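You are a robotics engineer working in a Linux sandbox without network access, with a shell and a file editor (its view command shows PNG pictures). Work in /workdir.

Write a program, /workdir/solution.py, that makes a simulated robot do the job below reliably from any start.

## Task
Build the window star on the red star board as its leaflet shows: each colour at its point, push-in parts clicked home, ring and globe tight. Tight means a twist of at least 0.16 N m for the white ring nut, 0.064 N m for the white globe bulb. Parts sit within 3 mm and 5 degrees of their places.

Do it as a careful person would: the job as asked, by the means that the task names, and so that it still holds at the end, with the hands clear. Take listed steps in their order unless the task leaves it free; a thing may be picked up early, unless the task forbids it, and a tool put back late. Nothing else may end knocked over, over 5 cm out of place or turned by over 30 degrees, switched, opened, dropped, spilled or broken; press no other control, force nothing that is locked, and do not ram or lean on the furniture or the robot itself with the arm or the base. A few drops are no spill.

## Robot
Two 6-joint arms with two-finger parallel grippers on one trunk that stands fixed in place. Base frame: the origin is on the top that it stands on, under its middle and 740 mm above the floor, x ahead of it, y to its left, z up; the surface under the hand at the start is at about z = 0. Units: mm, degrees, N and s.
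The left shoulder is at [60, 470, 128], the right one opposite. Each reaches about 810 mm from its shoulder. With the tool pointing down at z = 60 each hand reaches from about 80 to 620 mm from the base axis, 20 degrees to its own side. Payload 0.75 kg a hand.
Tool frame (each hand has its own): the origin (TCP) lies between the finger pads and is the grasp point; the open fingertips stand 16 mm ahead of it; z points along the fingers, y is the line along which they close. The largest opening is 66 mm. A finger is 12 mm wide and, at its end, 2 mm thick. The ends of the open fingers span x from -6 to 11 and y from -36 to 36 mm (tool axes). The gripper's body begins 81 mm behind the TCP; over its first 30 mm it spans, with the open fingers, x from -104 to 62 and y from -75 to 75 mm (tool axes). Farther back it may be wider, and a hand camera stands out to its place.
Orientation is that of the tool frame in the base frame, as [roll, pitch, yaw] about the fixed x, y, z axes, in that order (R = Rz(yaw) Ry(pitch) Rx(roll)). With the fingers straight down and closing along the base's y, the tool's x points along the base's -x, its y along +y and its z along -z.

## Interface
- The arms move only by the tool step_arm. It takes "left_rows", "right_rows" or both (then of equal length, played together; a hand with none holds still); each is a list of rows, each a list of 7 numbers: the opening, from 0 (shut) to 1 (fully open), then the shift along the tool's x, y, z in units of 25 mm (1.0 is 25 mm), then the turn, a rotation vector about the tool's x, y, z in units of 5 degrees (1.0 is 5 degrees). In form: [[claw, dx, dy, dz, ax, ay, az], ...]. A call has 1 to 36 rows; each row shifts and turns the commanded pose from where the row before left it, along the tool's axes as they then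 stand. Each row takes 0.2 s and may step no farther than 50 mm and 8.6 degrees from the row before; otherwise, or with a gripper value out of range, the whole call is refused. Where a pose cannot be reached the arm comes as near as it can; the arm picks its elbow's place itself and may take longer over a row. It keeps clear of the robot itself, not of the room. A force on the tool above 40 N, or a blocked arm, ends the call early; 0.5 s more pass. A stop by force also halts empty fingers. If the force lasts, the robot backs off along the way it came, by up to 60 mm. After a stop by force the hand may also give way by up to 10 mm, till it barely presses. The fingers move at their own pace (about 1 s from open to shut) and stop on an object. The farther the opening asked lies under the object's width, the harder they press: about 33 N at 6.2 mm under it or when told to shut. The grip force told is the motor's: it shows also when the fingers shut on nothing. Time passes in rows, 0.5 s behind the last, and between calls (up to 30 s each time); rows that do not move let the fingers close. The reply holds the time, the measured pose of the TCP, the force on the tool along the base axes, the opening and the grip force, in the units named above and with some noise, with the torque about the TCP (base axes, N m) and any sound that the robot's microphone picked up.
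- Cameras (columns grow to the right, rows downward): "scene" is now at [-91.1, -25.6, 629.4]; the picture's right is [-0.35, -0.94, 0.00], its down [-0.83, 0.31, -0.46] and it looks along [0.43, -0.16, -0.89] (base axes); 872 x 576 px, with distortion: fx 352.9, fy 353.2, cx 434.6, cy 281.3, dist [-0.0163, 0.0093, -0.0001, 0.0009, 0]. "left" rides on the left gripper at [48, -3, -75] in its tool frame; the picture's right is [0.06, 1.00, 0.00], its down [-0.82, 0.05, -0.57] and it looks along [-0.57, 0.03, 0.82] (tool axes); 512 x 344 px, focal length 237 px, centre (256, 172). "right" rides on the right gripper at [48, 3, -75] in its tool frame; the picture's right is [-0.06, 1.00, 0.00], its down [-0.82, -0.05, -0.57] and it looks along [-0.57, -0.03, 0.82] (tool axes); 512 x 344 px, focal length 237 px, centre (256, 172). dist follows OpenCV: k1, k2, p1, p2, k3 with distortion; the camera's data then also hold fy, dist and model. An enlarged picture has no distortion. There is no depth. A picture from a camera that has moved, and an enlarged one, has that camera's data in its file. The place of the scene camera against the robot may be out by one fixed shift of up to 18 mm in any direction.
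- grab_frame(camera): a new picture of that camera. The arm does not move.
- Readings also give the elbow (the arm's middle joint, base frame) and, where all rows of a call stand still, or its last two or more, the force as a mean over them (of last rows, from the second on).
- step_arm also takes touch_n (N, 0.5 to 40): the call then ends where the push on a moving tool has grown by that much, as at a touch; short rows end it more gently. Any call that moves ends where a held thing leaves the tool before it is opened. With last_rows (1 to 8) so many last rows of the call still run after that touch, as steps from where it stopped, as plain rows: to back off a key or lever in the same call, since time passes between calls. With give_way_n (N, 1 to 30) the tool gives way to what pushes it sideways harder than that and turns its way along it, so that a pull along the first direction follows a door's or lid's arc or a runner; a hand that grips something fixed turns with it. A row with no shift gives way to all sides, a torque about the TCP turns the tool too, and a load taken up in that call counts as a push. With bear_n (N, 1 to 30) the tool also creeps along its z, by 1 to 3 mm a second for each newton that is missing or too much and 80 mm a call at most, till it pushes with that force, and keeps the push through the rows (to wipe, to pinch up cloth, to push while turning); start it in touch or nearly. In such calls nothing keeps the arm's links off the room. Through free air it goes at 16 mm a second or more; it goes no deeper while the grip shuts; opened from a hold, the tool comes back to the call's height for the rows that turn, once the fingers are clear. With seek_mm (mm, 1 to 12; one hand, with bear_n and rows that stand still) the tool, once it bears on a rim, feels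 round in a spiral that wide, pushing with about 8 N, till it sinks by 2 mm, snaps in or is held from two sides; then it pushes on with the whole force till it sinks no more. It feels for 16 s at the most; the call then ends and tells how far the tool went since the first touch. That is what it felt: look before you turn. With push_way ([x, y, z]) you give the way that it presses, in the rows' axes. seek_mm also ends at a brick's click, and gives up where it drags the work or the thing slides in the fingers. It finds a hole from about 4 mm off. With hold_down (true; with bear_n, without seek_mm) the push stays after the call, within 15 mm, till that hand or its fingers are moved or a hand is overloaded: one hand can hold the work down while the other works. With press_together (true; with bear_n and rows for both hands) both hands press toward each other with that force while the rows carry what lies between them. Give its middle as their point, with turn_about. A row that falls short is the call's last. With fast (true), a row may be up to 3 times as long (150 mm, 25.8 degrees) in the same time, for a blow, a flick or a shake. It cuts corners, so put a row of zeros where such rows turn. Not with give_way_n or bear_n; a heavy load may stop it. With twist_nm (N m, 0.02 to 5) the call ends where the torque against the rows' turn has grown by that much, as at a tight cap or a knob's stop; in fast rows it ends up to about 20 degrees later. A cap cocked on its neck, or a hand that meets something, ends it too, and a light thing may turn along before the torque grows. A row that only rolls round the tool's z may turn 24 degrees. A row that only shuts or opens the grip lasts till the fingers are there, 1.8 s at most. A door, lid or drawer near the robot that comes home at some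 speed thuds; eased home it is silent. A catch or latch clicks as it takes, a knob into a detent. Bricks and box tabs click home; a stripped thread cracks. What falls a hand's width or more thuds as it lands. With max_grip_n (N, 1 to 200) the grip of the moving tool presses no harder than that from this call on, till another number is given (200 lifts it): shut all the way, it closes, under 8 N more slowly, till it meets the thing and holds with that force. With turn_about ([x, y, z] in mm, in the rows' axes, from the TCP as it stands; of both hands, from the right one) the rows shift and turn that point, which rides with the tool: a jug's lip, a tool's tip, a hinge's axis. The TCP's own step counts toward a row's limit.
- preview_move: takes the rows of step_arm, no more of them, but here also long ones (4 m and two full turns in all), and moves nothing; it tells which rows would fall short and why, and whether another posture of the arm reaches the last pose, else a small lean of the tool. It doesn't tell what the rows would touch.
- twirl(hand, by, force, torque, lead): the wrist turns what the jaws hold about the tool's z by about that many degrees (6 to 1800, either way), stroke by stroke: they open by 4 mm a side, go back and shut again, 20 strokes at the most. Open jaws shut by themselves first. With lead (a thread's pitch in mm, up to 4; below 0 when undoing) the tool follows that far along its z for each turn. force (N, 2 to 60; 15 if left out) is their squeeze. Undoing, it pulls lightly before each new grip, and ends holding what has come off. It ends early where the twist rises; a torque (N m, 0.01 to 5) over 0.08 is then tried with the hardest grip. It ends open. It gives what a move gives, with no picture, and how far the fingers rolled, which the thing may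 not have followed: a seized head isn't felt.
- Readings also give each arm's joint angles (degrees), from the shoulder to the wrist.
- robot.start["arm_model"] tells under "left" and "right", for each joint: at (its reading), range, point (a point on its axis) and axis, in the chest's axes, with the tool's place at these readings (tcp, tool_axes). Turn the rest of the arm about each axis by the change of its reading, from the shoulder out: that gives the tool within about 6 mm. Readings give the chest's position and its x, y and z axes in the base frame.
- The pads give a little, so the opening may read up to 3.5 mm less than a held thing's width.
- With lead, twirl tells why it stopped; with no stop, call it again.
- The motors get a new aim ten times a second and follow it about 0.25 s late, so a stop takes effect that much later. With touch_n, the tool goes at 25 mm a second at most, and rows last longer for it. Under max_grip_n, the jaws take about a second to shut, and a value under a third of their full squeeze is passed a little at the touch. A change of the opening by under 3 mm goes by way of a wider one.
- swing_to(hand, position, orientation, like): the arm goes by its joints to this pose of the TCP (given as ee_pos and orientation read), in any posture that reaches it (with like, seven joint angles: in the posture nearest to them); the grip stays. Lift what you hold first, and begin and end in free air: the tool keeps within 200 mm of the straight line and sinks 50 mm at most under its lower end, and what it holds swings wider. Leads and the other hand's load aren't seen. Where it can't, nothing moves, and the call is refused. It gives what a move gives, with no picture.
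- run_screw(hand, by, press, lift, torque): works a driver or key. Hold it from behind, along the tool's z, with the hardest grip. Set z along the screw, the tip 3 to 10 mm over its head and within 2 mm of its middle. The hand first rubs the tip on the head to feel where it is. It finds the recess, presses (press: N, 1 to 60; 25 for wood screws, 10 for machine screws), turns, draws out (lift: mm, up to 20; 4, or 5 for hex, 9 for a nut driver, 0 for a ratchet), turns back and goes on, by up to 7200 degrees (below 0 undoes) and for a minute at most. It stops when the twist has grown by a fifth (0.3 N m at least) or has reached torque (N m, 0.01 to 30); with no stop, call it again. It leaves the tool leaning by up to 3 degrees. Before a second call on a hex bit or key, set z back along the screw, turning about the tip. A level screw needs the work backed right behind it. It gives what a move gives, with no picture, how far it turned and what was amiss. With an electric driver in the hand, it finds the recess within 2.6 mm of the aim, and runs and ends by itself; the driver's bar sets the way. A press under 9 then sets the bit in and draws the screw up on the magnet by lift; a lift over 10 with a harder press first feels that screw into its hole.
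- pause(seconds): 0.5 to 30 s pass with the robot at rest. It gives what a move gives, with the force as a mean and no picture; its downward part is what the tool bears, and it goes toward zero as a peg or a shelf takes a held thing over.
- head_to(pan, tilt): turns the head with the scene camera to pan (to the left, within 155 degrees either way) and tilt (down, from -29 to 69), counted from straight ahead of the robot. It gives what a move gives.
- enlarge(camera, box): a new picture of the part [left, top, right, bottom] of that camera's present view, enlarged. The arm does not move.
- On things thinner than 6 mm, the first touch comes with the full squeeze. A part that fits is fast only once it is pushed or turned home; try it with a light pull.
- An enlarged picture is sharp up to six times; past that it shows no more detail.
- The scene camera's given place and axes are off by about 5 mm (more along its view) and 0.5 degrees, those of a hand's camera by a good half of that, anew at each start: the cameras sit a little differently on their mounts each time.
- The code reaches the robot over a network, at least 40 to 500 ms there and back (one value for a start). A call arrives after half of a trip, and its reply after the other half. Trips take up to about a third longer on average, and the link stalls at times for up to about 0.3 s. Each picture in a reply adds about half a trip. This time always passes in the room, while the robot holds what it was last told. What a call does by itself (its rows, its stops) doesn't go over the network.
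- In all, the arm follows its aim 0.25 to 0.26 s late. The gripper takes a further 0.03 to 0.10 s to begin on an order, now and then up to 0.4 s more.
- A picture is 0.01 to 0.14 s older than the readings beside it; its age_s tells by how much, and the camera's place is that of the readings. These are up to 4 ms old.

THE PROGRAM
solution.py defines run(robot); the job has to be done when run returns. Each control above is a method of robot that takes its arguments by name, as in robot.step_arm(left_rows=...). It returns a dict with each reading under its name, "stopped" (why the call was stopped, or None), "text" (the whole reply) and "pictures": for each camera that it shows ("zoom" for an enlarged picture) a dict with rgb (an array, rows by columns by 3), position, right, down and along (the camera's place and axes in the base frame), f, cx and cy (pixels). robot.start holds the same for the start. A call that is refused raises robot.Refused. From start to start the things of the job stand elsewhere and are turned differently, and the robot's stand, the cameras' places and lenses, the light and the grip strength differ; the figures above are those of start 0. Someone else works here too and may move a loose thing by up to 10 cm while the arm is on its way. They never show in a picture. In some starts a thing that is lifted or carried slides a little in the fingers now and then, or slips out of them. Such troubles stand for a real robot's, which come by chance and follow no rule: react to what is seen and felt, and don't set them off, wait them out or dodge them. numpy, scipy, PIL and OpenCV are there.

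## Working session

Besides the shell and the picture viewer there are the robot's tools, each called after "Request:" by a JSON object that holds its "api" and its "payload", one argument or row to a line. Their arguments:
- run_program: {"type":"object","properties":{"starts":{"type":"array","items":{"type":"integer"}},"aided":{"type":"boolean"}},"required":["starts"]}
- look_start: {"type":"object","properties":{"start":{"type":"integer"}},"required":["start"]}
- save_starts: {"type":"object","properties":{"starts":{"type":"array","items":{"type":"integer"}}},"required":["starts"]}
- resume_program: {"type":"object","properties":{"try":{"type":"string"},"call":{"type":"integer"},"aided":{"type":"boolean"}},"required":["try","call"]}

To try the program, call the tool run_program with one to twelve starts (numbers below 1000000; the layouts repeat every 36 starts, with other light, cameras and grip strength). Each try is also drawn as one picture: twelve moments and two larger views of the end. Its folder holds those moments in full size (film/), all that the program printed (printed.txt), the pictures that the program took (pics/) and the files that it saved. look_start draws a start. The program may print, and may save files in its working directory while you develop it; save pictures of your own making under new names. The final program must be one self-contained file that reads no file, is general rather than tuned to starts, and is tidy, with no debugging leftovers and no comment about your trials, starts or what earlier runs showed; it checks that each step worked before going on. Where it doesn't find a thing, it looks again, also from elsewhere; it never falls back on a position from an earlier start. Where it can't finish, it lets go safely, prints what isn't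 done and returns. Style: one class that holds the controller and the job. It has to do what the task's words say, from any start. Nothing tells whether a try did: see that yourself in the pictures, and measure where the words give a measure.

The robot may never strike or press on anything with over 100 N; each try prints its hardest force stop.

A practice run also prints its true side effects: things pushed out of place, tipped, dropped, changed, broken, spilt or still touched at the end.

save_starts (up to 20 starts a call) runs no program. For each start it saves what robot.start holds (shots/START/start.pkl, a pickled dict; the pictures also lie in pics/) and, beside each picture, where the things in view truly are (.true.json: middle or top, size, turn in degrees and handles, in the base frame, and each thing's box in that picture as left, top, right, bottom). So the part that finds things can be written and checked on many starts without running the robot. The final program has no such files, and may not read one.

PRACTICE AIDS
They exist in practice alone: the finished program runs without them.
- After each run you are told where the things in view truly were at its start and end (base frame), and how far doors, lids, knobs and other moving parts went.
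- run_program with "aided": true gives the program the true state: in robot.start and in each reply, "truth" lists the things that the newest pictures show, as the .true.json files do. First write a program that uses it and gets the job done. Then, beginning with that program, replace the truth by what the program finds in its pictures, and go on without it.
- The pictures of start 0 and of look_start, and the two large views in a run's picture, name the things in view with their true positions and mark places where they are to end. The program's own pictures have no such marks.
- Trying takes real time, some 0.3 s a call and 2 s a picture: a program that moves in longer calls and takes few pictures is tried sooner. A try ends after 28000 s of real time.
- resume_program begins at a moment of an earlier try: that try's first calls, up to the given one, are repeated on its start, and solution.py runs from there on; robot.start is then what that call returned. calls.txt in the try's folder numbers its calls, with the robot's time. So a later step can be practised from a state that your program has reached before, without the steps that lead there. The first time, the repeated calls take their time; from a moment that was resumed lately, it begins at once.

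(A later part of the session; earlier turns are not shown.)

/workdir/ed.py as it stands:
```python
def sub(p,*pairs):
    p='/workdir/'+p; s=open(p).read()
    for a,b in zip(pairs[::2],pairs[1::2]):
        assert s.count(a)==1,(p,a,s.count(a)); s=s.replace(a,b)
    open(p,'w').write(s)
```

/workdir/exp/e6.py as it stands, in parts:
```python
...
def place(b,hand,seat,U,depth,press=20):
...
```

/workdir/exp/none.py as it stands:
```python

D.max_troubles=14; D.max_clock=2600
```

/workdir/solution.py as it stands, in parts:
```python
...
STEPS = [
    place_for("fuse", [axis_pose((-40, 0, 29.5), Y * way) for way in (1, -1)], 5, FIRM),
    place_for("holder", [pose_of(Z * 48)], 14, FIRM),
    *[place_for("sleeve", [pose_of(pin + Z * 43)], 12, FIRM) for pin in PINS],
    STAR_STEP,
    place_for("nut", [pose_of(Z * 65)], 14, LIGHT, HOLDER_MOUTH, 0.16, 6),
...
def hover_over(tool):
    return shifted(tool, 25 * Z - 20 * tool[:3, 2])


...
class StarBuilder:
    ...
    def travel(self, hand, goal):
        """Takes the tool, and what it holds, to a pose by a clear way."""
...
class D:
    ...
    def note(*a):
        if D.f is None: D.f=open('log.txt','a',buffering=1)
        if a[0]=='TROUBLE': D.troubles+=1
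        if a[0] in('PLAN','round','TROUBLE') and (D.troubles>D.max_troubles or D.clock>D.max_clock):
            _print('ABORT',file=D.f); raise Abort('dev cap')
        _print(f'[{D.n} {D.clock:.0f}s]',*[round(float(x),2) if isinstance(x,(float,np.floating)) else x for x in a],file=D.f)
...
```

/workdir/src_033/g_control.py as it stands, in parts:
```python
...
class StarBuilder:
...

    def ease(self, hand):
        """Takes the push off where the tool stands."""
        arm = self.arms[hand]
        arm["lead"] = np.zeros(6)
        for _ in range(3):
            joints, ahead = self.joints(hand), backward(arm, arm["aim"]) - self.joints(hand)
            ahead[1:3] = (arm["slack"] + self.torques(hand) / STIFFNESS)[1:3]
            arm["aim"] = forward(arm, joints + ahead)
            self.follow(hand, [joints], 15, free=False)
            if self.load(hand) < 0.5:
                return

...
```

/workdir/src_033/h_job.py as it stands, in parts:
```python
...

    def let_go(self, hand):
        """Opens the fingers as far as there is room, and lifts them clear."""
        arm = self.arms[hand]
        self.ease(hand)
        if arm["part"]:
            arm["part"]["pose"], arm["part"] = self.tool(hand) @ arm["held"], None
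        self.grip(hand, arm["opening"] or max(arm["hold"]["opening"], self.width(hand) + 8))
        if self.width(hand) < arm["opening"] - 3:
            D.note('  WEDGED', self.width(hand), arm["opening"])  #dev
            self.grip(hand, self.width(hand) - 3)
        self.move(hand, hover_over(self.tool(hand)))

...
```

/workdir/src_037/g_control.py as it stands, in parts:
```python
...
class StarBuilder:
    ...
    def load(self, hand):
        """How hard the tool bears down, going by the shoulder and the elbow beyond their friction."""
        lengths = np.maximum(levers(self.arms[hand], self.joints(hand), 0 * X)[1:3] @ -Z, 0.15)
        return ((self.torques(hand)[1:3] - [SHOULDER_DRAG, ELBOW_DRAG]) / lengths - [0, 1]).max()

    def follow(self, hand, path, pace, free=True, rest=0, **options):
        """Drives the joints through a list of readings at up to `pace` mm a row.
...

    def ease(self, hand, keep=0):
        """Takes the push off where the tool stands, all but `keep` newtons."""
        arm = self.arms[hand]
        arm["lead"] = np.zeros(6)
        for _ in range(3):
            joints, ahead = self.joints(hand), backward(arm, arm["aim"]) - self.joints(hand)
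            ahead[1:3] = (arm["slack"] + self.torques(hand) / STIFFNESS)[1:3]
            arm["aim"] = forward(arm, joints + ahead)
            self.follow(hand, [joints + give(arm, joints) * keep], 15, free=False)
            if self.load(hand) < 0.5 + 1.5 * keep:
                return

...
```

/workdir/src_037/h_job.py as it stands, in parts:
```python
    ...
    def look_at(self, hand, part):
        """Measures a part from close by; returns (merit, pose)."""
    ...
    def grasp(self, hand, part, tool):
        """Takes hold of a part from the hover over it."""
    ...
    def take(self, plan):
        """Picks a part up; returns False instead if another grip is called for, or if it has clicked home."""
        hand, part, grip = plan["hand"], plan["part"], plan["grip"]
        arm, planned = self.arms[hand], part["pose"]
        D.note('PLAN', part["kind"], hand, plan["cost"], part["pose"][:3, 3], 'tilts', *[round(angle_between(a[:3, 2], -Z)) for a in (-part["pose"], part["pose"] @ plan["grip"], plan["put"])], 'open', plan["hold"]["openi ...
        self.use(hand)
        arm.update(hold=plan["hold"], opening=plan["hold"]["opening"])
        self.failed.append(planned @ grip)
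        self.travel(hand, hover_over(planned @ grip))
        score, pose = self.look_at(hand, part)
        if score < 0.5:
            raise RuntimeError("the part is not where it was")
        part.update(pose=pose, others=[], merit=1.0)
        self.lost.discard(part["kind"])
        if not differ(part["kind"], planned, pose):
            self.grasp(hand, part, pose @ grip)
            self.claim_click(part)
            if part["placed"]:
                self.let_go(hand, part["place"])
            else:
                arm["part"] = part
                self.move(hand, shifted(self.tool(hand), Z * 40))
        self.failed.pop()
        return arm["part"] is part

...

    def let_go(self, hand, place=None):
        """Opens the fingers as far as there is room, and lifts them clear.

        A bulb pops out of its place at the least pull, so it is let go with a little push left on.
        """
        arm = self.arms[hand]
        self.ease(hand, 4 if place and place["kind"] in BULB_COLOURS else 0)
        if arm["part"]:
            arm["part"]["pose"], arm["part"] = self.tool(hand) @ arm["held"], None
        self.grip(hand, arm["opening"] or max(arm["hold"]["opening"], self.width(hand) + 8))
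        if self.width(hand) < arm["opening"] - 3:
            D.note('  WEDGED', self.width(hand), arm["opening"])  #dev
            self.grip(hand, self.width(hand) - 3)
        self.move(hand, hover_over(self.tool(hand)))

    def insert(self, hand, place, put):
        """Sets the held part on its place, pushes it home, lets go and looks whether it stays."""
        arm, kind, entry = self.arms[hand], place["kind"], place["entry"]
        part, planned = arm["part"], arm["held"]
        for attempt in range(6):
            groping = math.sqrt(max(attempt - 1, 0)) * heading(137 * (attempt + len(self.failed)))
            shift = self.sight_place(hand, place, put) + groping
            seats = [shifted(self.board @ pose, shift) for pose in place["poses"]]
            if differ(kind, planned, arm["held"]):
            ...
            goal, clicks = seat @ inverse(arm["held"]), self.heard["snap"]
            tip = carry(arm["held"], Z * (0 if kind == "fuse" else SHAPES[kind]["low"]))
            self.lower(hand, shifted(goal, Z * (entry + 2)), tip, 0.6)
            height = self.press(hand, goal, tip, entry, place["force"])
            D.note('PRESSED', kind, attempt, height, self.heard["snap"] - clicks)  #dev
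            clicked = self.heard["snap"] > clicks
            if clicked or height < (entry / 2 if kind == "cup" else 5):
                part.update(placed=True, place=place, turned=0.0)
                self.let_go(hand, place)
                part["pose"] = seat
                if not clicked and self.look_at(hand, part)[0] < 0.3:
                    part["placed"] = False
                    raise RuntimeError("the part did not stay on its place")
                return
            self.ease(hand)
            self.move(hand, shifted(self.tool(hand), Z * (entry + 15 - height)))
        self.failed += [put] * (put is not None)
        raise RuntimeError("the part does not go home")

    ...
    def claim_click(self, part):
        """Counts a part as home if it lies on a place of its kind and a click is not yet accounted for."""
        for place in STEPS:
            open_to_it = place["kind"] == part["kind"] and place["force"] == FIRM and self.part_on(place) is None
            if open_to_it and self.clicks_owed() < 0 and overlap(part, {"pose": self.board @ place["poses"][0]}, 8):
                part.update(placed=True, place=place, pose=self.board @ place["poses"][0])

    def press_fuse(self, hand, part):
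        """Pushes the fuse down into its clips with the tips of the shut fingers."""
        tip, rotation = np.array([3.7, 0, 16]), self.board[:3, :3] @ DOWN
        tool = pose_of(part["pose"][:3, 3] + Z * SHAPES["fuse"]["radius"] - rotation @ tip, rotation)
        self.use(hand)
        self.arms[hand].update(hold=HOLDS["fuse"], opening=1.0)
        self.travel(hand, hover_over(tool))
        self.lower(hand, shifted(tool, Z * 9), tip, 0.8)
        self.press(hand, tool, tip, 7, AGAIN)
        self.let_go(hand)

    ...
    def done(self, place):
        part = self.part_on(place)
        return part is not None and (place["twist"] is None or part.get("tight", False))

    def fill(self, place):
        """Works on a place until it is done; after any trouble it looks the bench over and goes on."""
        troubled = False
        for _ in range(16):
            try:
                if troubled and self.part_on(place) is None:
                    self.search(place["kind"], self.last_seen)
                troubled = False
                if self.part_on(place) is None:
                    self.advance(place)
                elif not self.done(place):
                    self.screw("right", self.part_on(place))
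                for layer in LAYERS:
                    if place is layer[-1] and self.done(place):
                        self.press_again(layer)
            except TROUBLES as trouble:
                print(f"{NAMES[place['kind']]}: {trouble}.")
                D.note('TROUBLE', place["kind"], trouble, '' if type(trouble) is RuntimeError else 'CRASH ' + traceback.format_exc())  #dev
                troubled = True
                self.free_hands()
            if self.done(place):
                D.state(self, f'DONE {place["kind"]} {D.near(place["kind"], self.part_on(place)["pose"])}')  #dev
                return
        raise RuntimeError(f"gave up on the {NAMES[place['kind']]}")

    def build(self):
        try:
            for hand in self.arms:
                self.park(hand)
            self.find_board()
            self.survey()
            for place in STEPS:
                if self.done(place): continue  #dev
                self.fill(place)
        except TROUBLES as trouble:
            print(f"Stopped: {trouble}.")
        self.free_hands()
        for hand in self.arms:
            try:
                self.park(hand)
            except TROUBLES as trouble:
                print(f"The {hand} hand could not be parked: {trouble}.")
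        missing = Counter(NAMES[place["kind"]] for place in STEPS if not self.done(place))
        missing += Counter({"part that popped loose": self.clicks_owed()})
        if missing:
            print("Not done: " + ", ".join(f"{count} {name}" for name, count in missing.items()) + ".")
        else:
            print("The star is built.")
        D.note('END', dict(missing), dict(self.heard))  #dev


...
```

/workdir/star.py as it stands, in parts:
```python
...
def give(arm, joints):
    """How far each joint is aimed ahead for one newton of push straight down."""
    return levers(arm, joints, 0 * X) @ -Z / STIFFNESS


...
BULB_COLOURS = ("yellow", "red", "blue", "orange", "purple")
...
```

```bash
cd /workdir; grep -B3 WEDGED runs/037_start121/log.txt | cut -c1-100; cat > tmp/e1.py <<'EOF'
import sys; sys.path.insert(0,'/workdir')
from ed import sub
sub('src/g_control.py','''    def ease(self, hand, keep=0):
        """Takes the push off where the tool stands, all but `keep` newtons."""''','''    def ease(self, hand):
        """Takes the push off where the tool stands."""''')
sub('src/g_control.py','''            self.follow(hand, [joints + give(arm, joints) * keep], 15, free=False)
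            if self.load(hand) < 0.5 + 1.5 * keep:''','''            self.follow(hand, [joints], 15, free=False)
            if self.load(hand) < 0.5:''')
sub('src/h_job.py','''    def let_go(self, hand, place=None):
        """Opens the fingers as far as there is room, and lifts them clear.

        A bulb pops out of its place at the least pull, so it is let go with a little push left on.
        """
        arm = self.arms[hand]
        self.ease(hand, 4 if place and place["kind"] in BULB_COLOURS else 0)''','''    def let_go(self, hand):
        """Opens the fingers as far as there is room, and lifts them clear."""
        arm = self.arms[hand]
        self.ease(hand)''')
EOF
cat ed.py; python tmp/e1.py; sed -i 's/self.let_go(hand, part\["place"\])/self.let_go(hand)/; s/self.let_go(hand, place)/self.let_go(hand)/' src/h_job.py; diff src_033/g_control.py src/g_control.py; grep -n "let_go" src/*.py
```

```text
[655 910s]   > step_arm {'heard': 'snap'} 
[655 910s]   push 0.0 [ 1.14 -0.62  1.51] 1.71 
[655 910s] PRESSED red 0 1.51 1
[658 918s]   WEDGED 28.3 34.0
def sub(p,*pairs):
    p='/workdir/'+p; s=open(p).read()
    for a,b in zip(pairs[::2],pairs[1::2]):
        assert s.count(a)==1,(p,a,s.count(a)); s=s.replace(a,b)
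    open(p,'w').write(s)
src/f_plan.py:282:    return [(lying(spot, yaw, let_go), lying(spot, yaw, at_rest))
src/f_plan.py:284:            for let_go, at_rest in SETTLES[kind].items() for yaw in (range(0, 360, 45) if let_go else [0])]
src/h_job.py:82:                self.let_go(hand)
src/h_job.py:156:    def let_go(self, hand):
src/h_job.py:190:                self.let_go(hand)
src/h_job.py:208:        self.let_go(hand)
src/h_job.py:242:        self.let_go(hand)
src/h_job.py:254:            self.let_go(hand)
src/h_job.py:433:                        self.let_go(hand)
```

```bash
cd /workdir; cat src/f_plan.py; sed -n 125,190p src/c_kit.py
```

```text
# ---------------------------------------------------------------- keeping clear

# Boxes (x, y, z ranges) round the gripper's half with y > 0: rail, camera stalk, motor, housing, wrist.
BODY = np.array([((-28, 21), (0, 75), (-97, -68)), ((20, 63), (0, 13), (-98, -73)), ((-47, 12), (0, 22), (-135, -85)),
                 ((-127, -45), (0, 25), (-140, -96)), ((-42, 42), (0, 42), (-225, -130))], float)
# The bench in the board's frame: bulb rack, globe stand, fuse rest, basket; where the leaflets and the wall begin.
BLOCKS = np.array([((109, 131), (-411, -155), (0, RACK_TOP)), ((22, 52), (-411, -375), (0, RACK_TOP)),
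                   ((-104, -90), (164, 171), (0, 21)), ((-104, -90), (191, 198), (0, 21)),
                   ((-150, 200), (445, 800), (0, 150))])
LEAFLET_FOOT, LEAFLET_END, LEAFLET_LEAN, WALL = 172.0, -480.0, 30.0, -562.0
NO_PLAN = {"cost": math.inf}


def balls_of(kind, pose):
    balls = SHAPES[kind]["balls"]
    return np.c_[carry(pose, balls[:, :3]), balls[:, 3]]


def finger_boxes(opening):
    depths = (0, 3, 7, 12, 18, 26, 38, 86)
    return np.array([((max(-1.2 - 0.37 * far, -31), 8.6 + 0.24 * far),
                      (opening / 2 + 0.1 * near, opening / 2 + min(2 + 0.44 * far, 28)), (16 - far, 16 - near))
                     for near, far in zip(depths, depths[1:])])


def box_gaps(boxes, points):
    """The distance from each point to the nearest box; below zero inside one."""
    beyond = np.maximum(boxes[:, None, :, 0] - points, points - boxes[:, None, :, 1])
    return (np.linalg.norm(np.maximum(beyond, 0), axis=2) + np.minimum(beyond.max(axis=2), 0)).min(axis=0)


def box_points(boxes):
    """The corners of these boxes and of their mirror images."""
    corners = np.concatenate([boxes[:, (0, 1, 2), ends] for ends in itertools.product((0, 1), repeat=3)])
    return np.r_[corners, corners * [1, -1, 1]]


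def beyond_star(points):
    """How far points in the board's frame lie outside its outline."""
    angle = np.radians(np.abs(wrapped(np.degrees(np.arctan2(points[..., 1], points[..., 0])), 72)))
    radius = np.hypot(points[..., 0], points[..., 1])
    return np.maximum(0.438 * (radius * np.cos(angle) - 125) + 0.899 * radius * np.sin(angle), radius - 125)


def beyond_mat(points):
    low, high = np.min(MAT, axis=0), np.max(MAT, axis=0)
    return np.maximum(low - points[..., :2], points[..., :2] - high).max(axis=-1)


def floor_gaps(room, points, margin=0.0):
    """The distance of points from the table, the mat and the deck (the board, later the gold star).

    The mat and the deck count as wider by the margin.
    """
    points = carry(inverse(room["bench"]), points)
    height = points[:, 2]
    return np.min([height, np.maximum(beyond_mat(points) - margin, height - MAT_TOP),
                   np.maximum(beyond_star(points) - margin, height - room["deck"])], axis=0)


def furniture_gaps(room, points):
    """The distance of points from the blocks, the leaflets, the wall and the robot's posts."""
    local = carry(inverse(room["bench"]), points)
    facing = turn(Y * LEAFLET_LEAN) @ -X
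    gaps = [box_gaps(BLOCKS, local), local[:, 1] - WALL,
            np.maximum((local - X * LEAFLET_FOOT) @ facing, LEAFLET_END - local[:, 1])]
    for x, y, radius, height in room["posts"]:
        gaps.append(np.maximum(np.hypot(points[:, 0] - x, points[:, 1] - y) - radius, points[:, 2] - height))
    return np.min(gaps, axis=0)


def clearance(room, tool, boxes):
    """The room that these boxes of the gripper have: to the floor, and to everything else.

    The fingertips have to pass a step in the floor, while their flanks may brush it.
    """
    corners = box_points(boxes)
    points, margin = carry(tool, corners), np.interp(corners[:, 2], (9, 16), (-1, 2.5))
    balls = carry(inverse(tool), room["balls"][:, :3])
    balls[:, 1] = np.abs(balls[:, 1])
    near = ((balls > boxes[:, :, 0].min(axis=0) - 30) & (balls < boxes[:, :, 1].max(axis=0) + 30)).all(axis=1)
    to_balls = (box_gaps(boxes, balls[near]) - room["balls"][near, 3]).min(initial=25)
    return floor_gaps(room, points, margin).min(), min(furniture_gaps(room, points).min(), to_balls)


def load_clearance(room, balls):
    """The room that a carried thing has."""
    points, others = balls[:, :3], room["balls"]
    others = others[((others[:, :3] > points.min(axis=0) - 35) & (others[:, :3] < points.max(axis=0) + 35)).all(axis=1)]
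    gaps = (np.linalg.norm(points[:, None] - others[:, :3], axis=2) - others[:, 3]).min(axis=1, initial=30)
    return (np.min([gaps, floor_gaps(room, points), furniture_gaps(room, points)], axis=0) - balls[:, 3]).min()


def arm_gap(arm, joints):
    """The room that the upper arm has to the wall, and the hand to the zone that the robot keeps round the arm's foot.

    A hand that leans straight away from the foot may come nearer than others.
    """
    tool = shifted(forward(arm, joints), -arm["shoulder"] * [1, 1, 0])
    _, askew, outward = unit(tool[:3, 3] * [1, 1, 0]) @ tool[:3, :3]
    leaning = math.hypot(*tool[:2, 3]) - 113 - 0.55 * tool[2, 3] - 48 * abs(askew) - 100 * max(0.4 + outward, 0)
    anyhow = np.linalg.norm(carry(tool, (-8, 0, -50)) + (15, 7 * arm["side"], 0)) - 202
    corner = arm["shoulder"][1] + arm["errors"][10] + 300 * arm["side"] * np.sin(np.radians(joints[:2])).prod()
    return min(corner - arm["wall"] - 65, max(leaning, anyhow))


def strain(arm, tool):
    """How awkward a pose of the tool is; infinite where the arm cannot hold it."""
    joints = joints_for(arm, tool)
    if joints is None:
        return math.inf
    spare = np.minimum(joints - arm["range"][:, 0], arm["range"][:, 1] - joints).min()
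    bend, gap = joints[2] - arm["crook"], arm_gap(arm, joints)
    if spare < 5 or bend < 20 or joints[4] < 14 or gap < 0:
        return math.inf
    return (2 * ramp(spare, 15, 5) + 6 * ramp(bend, 60, 20) ** 2 + 3 * ramp(joints[4], 40, 14) ** 2
            + 10 * ramp(gap, 22, 0) ** 2 + abs(joints[3]) / 60 + abs(joints[5]) / 200)


def hover_over(tool):
    return shifted(tool, 25 * Z - 20 * tool[:3, 2])


def pose_cost(room, arm, tools, opening):
    """How awkward and how tight a row of tool poses is; infinite if one of them will not do."""
    cost = max(strain(arm, tool) for tool in (*tools[:2], tools[-1]))
    gaps = np.full(3, math.inf)
    for tool in tools if cost < math.inf else ():
        gaps = np.minimum(gaps, [min(clearance(room, tool, BODY)), *clearance(room, tool, finger_boxes(opening))])
        if (gaps < [5, -2.5, 0]).any():
            return math.inf
    body, floor, aside = gaps
    return cost + 10 * ramp(body, 22, 5) ** 2 + 10 * ramp(floor, -0.3, -2.5) + 13 * ramp(aside, 9, 0) ** 2


def raised(arm, joints, height):
    """A posture with the tool lifted to a height, and drawn in or out as far as that takes."""
    tool = tool_at(arm, joints)
    inward = unit((arm["shoulder"] - tool[:3, 3]) * [1, 1, 0])
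    for distance in sorted(range(-120, 200, 15), key=abs):
        lifted = shifted(tool, Z * max(height - tool[2, 3], 0) + inward * distance)
        if strain(arm, lifted) < max(strain(arm, tool), 8) and joints_for(arm, lifted)[2] > min(joints[2], 50) - 1:
            return joints_for(arm, lifted)
    return joints


def route(room, arm, start, goal, opening, load):
    """The postures by which the arm gets clear from one to another; load holds balls in the tool's frame."""
    def gap(joints):
        tool = tool_at(arm, joints)
        gaps = [arm_gap(arm, joints), *clearance(room, tool, BODY), *clearance(room, tool, finger_boxes(opening))]
        if load is not None:
            gaps.append(load_clearance(room, np.c_[carry(tool, load[:, :3]), load[:, 3]]))
        return min(gaps)

    def shortfall(stops):
        worst = 0.0
        for first, second in zip(stops, stops[1:]):
            count = math.ceil((np.abs(second - first) * [1, 1, 1, 0.5, 0.5, 0.3]).max() / 2.5) + 1
            for joints in np.linspace(first, second, count + 1)[1:]:
                wanted = min(22, *(own - 1 + 1.5 * np.abs(joints - end).max() for end, own in ends))
                worst = max(worst, wanted - gap(joints))
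        return worst

    ends, best = [(start, gap(start)), (goal, gap(goal))], None
    for height, tucked in ((0, False), (115, False), (170, False), (230, False), (170, True), (0, True)):
        stops = [start, raised(arm, start, height), raised(arm, goal, height), goal]
        if tucked:
            stops[2:2] = [np.array([max(end[0], 12), -15, 100, 0, 95, end[5]]) for end in (start, goal)]
        lacking = shortfall(stops)
        if best is None or lacking < best[0] - 1:
            best = lacking, stops[1:]
        if lacking <= 0:
            break
    return best[1]


def grip_choices(grips, poses):
    """The tool poses, none too slanted, that hold a part in these poses, as (cost, spin, tool, pose)."""
    choices = []
    for spin, grip in grips:
        for pose in poses:
            tool = pose @ grip
            if tool[2, 2] < -0.45 and abs(tool[2, 1]) < 0.3:
                choices.append(((angle_between(tool[:3, 2], -Z) / 25) ** 2 + 10 * abs(tool[2, 1]), spin, tool, pose))
    return choices


def best_choice(room, arm, choices, opening, lift):
    """The cheapest of these grips that the arm can take, hover over and lift by `lift`."""
    best = (math.inf, None, None)
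    strained = [(cost + strain(arm, tool), cost, tool, pose) for cost, _, tool, pose in choices]
    for bound, cost, tool, pose in sorted(strained, key=lambda choice: choice[0]):
        if bound >= best[0] - 0.1:
            break
        lifted = [shifted(tool, Z * up) for up in (7, 16, lift)]
        cost += pose_cost(room, arm, [tool, hover_over(tool), *lifted], opening)
        cost += 3 * sum(np.abs(step_between(tool, failed)).max() < 14 for failed in room["failed"])
        if cost < best[0]:
            best = cost, tool, pose
    return best


def plan_transfer(room, arm, kind, hold, pose, goals, lift):
    """The best way to take a part to one of its goal poses without a change of grip."""
    options, best = [], NO_PLAN
    for tilt, grips in hold["grips"].items():
        takes = grip_choices(grips, [pose])
        sets = grip_choices(grips, goals) if takes else []
        blind = hold["blind"][1] * (abs(tilt - CAMERA_TILT) < hold["blind"][0])
        for spin in range(0, 72, 12) if kind == "star" else [None]:
            pair = [[choice for choice in choices if spin in (None, choice[1] % 72)] for choices in (takes, sets)]
            if all(pair):
                options.append((blind + sum(min(choice[0] for choice in choices) for choices in pair), blind, *pair))
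    for opening, narrow in ((hold["opening"], 0), (hold["opening"] - 7, 4)):
        for bound, blind, takes, sets in sorted(options, key=lambda option: option[0]):
            if bound + narrow >= best["cost"]:
                break
            take_cost, take, _ = best_choice(room, arm, takes, opening, 40)
            if narrow + blind + take_cost < best["cost"]:
                set_cost, put, goal = best_choice(room, arm, sets, opening, lift)
                best = min(best, {"cost": narrow + blind + take_cost + set_cost, "grip": inverse(pose) @ take,
                                  "put": put, "goal": goal, "hold": dict(hold, opening=opening)}, key=cost_of)
    return best


def cost_of(plan):
    return plan["cost"]


def plan_put(room, arm, goals, lift):
    """The best way to set the held part on one of its goal poses, as (cost, tool, pose)."""
    kind = arm["part"]["kind"]
    grips = [(spin, pose_of(0 * X, turn(Z * spin)) @ inverse(arm["held"]))
             for spin in range(0, 360, 72 if kind == "star" else 12)]
    return best_choice(room, arm, grip_choices(grips, goals), arm["hold"]["opening"], lift)


def plan_look(room, arm, point, distance):
    """A pose of the tool whose camera looks steeply down on a point; None if there is none."""
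    choices = []
    for yaw, tilt in itertools.product(range(0, 360, 30), (-30, -15, 0, 20)):
        rotation = turn(Z * yaw) @ turn(Y * -tilt) @ DOWN
        camera = pose_of(0 * X, rotation) @ arm["mount"]
        tool = pose_of(point - distance * camera[:3, 2] - camera[:3, 3], rotation)
        line = point - np.arange(35, distance, 10)[:, None] * camera[:3, 2]
        hidden = load_clearance(room, np.c_[line, np.full(len(line), 10)]) < 0
        choices.append(((angle_between(camera[:3, 2], -Z) / 35) ** 2 + 4 * hidden, yaw, tool, None))
    return best_choice(room, arm, choices, FULL_OPENING, 0)[1]


def plan_peek(room, arm, hover, points):
    """A pose near hover from which the camera sees these points past the fingers and the held part."""
    view = make_view(arm["picture"], true_mount(arm))
    view["cover"] = finger_cover(view, np.eye(4), arm["hold"]["width"])
    cover_up(view, SHAPES[arm["part"]["kind"]], arm["held"], 1.5)
    choices = []
    for distance, angle in itertools.product(range(0, 36, 5), range(0, 360, 30)):
        tool = shifted(hover, distance * heading(angle))
        hidden = sample(view["cover"], project(view, carry(inverse(tool), points))) > 0
        choices.append((30 * hidden.mean() + distance / 2.5, angle, tool, None))
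    tool = best_choice(room, arm, choices, arm["hold"]["width"], 0)[1]
    return hover if tool is None else tool


def lies_flat(room, fuse):
    """Whether the fuse lies with both ends on the table or the mat; only from there is its grip known exactly."""
    ends = carry(fuse, [10 * Z, -10 * Z])
    return floor_gaps(room, ends).max() < 5.5 and beyond_star(carry(inverse(room["bench"]), ends)).min() > 0


def stopovers(room, kind):
    """Where and how a part can be put down for a new grip, as (pose when let go, pose at rest)."""
    def crowding(spot):
        gap = np.linalg.norm(room["balls"][:, :2] - spot[:2], axis=1).min() - SHAPES[kind]["radius"]
        return -min(gap, 55)

    def lying(spot, yaw, tilt):
        rotation = turn(Z * yaw) @ turn(Y * tilt)
        return pose_of(spot - Z * (SHAPES[kind]["hull"] @ rotation[2]).min(), rotation)

    return [(lying(spot, yaw, let_go), lying(spot, yaw, at_rest))
            for spot in sorted(carry(room["bench"], SPOTS), key=crowding)[:1 if kind == "star" else 2]
            for let_go, at_rest in SETTLES[kind].items() for yaw in (range(0, 360, 45) if let_go else [0])]


def seated(kind, pose, seats):
    """The pose in a seat that takes the least turning from this one."""
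    seat = max(seats, key=lambda seat: seat[:3, 2] @ pose[:3, 2])
    rotation = lean(pose[:3, 2], seat[:3, 2]) @ pose[:3, :3]
    if kind == "star":
        rotation = turn(Z * wrapped(bearing(seat[:3, 0]) - bearing(rotation[:, 0]), 72)) @ rotation
    return pose_of(seat[:3, 3], rotation)


# Where the head camera looks for parts, and where a part may be put down for a new grip.
TILES = [*((x, y, 20) for y in (-410, -150, 110, 330) for x in (65, -165)),
         (240, -480, 20), (-350, -170, 20), (-350, 250, 20)]
SPOTS = [*((-195, y, 0) for y in (60, 0, 120, -60, -120, -180)),
         *((x, y, MAT_TOP) for y in (-210, -290, 290) for x in (30, -50))]
# The angles from the upright at which a part may be let go there, each with the angle at which it comes to rest.
SETTLES = {"star": {0: 0}, "nut": {0: 0}, "cup": {0: 0, 45: 0, 90: 90}, "fuse": {90: 90}, "holder": {0: 0, 98: 98},
           "sleeve": {0: 0, 96: 96}, "globe": {70: 70, 130: 70}, **{colour: {86: 86} for colour in BULB_COLOURS}}


def ramp(value, zero, one):
    return np.clip((value - zero) / (one - zero), 0, 1)


def colour_map(view, colour):
    """How much each pixel looks like a colour, from 0 to 1."""
    maps = view["maps"]
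    if "chroma" not in maps:
        logs = np.log(cv2.GaussianBlur(view["rgb"], (0, 0), 0.8) + 4)
        maps["chroma"] = logs[..., 0] - logs[..., 1], logs[..., 2] - logs[..., 1], np.exp(logs.max(axis=2))
    if colour not in maps:
        red, blue, light = maps["chroma"]
        maps[colour] = {
            "mat": lambda: ramp(blue - red, 0.02, 0.22) * ramp(abs(red + blue + 0.07), 0.3, 0.15) * ramp(light, 35, 80),
            "board": lambda: ramp(red + blue, 0.02, 0.25) * ramp(blue, 0.3, 0.15) * ramp(light, 30, 110),
            "gold": lambda: ramp(blue + 1.3 * red, -0.3, -0.6) * ramp(red, 0.05, 0.15) * ramp(light, 25, 70),
            "green": lambda: ramp(red + 0.5 * blue, -0.17, -0.35) * ramp(red, 0.22, 0.1) * ramp(blue, 0.12, 0.0),
            "white": lambda: ramp(red - blue, -0.12, 0.05) * ramp(red - blue, 0.75, 0.5) * ramp(light, 50, 75)
            * ramp(red + blue, 0.2, 0.08),
            "yellow": lambda: ramp(blue + 1.3 * red, -0.4, -0.9) * ramp(red, 0.1, 0.18) * ramp(red, 0.58, 0.48),
            "orange": lambda: ramp(red, 0.52, 0.68) * ramp(red, 1.2, 1.0) * ramp(blue, -0.5, -0.9),
            "red": lambda: ramp(red, 0.85, 1.2) * ramp(blue, -1.3, -1.0) * ramp(blue, 0.45, 0.25),
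            "blue": lambda: ramp(blue, 0.22, 0.45) * ramp(red, 0.2, 0.0),
            "silver": lambda: glints(view) * ramp(red - blue, -0.25, -0.1) * ramp(red - blue, 0.65, 0.45),
            "glass": lambda: ramp(faded(view, red - blue), 0.04, 0.2) * ramp(light, 45, 70)
            * ramp(abs(red + blue), 0.5, 0.3) * ramp(red - blue, -0.25, -0.15) * ramp(red, 0.46, 0.3),
            "purple": lambda: ramp(blue, 0.15, 0.4) * ramp(red, 0.05, 0.3),
        }[colour]().astype(np.float32)
    return maps[colour]


def glints(view):
    """Spots of a few mm that are paler than what lies round them, as on polished metal."""
    pale = np.log(cv2.GaussianBlur(view["rgb"], (0, 0), 0.7).min(axis=2) + 12)
    size = round(9 * scale_at(view, middle_of(view)))
    return ramp(cv2.morphologyEx(pale, cv2.MORPH_TOPHAT, np.ones((max(size, 3),) * 2)), 0.15, 0.55)


def faded(view, warmth):
    """How much greyer each pixel is than the wood round it."""
    size = 2 * round(9 * scale_at(view, middle_of(view))) + 3
    around = cv2.medianBlur(np.clip(warmth * 80 + 100, 0, 255).astype(np.uint8), min(size, 255)) / 80 - 1.25
    return np.maximum(around, 0.75) - warmth


def white_balance(rgb):
    """The channel gains that give the mat its usual colour; None where too little of it shows."""
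    red, green, blue = cv2.split(cv2.GaussianBlur(rgb, (0, 0), 1).astype(np.float32) + 4)
    mat = (blue > 1.15 * red) & (green > 1.05 * red) & (blue > green) & (blue < 1.45 * green) & (green > 40)
    if mat.sum() < 3000:
        return None
    return np.array([78, 96, 109]) / np.median(rgb[mat], axis=0)
```

```bash
cd /workdir; cat > tmp/e2.py <<'EOF'
import sys; sys.path.insert(0,'/workdir')
from ed import sub
sub('src/h_job.py','''    def insert(self, hand, place, put):''','''    def check_stays(self, hand, part):
        if self.look_at(hand, part)[0] < 0.3:
            part["placed"] = False
            raise RuntimeError("the part did not stay on its place")

    def insert(self, hand, place, put):''',
'''                if not clicked and self.look_at(hand, part)[0] < 0.3:
                    part["placed"] = False
                    raise RuntimeError("the part did not stay on its place")
''','''                if not clicked:
                    self.check_stays(hand, part)
                if clicked: D.note('SEATED', kind, self.look_at(hand, part)[0])  #dev
''',
'''            self.travel(hand, hover_over(tool))
            self.grasp(hand, part, tool)
''','''            self.travel(hand, hover_over(tool))
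            self.check_stays(hand, part)
            self.grasp(hand, part, tool)
''',
'''                    if place is layer[-1] and self.done(place):''','''                    if any(place is other for other in layer) and all(map(self.done, layer)):''',
'''    def fill(self, place):''','''    def open_places(self):
        return [place for place in STEPS if not self.done(place)]

    def fill(self, place):''',
'''            for place in STEPS:
                if self.done(place): continue  #dev
                self.fill(place)
''','''            for _ in range(2 * len(STEPS)):
                if self.open_places():
                    self.fill(self.open_places()[0])
''',
'''for place in STEPS if not self.done(place))
        missing +=''','''for place in self.open_places())
        missing +=''')
EOF
python tmp/e2.py; ./mk.sh exp/none.py; python -m py_compile solution.py; rm -rf src_038; cp -r src src_038
```

```text
(no output)
```

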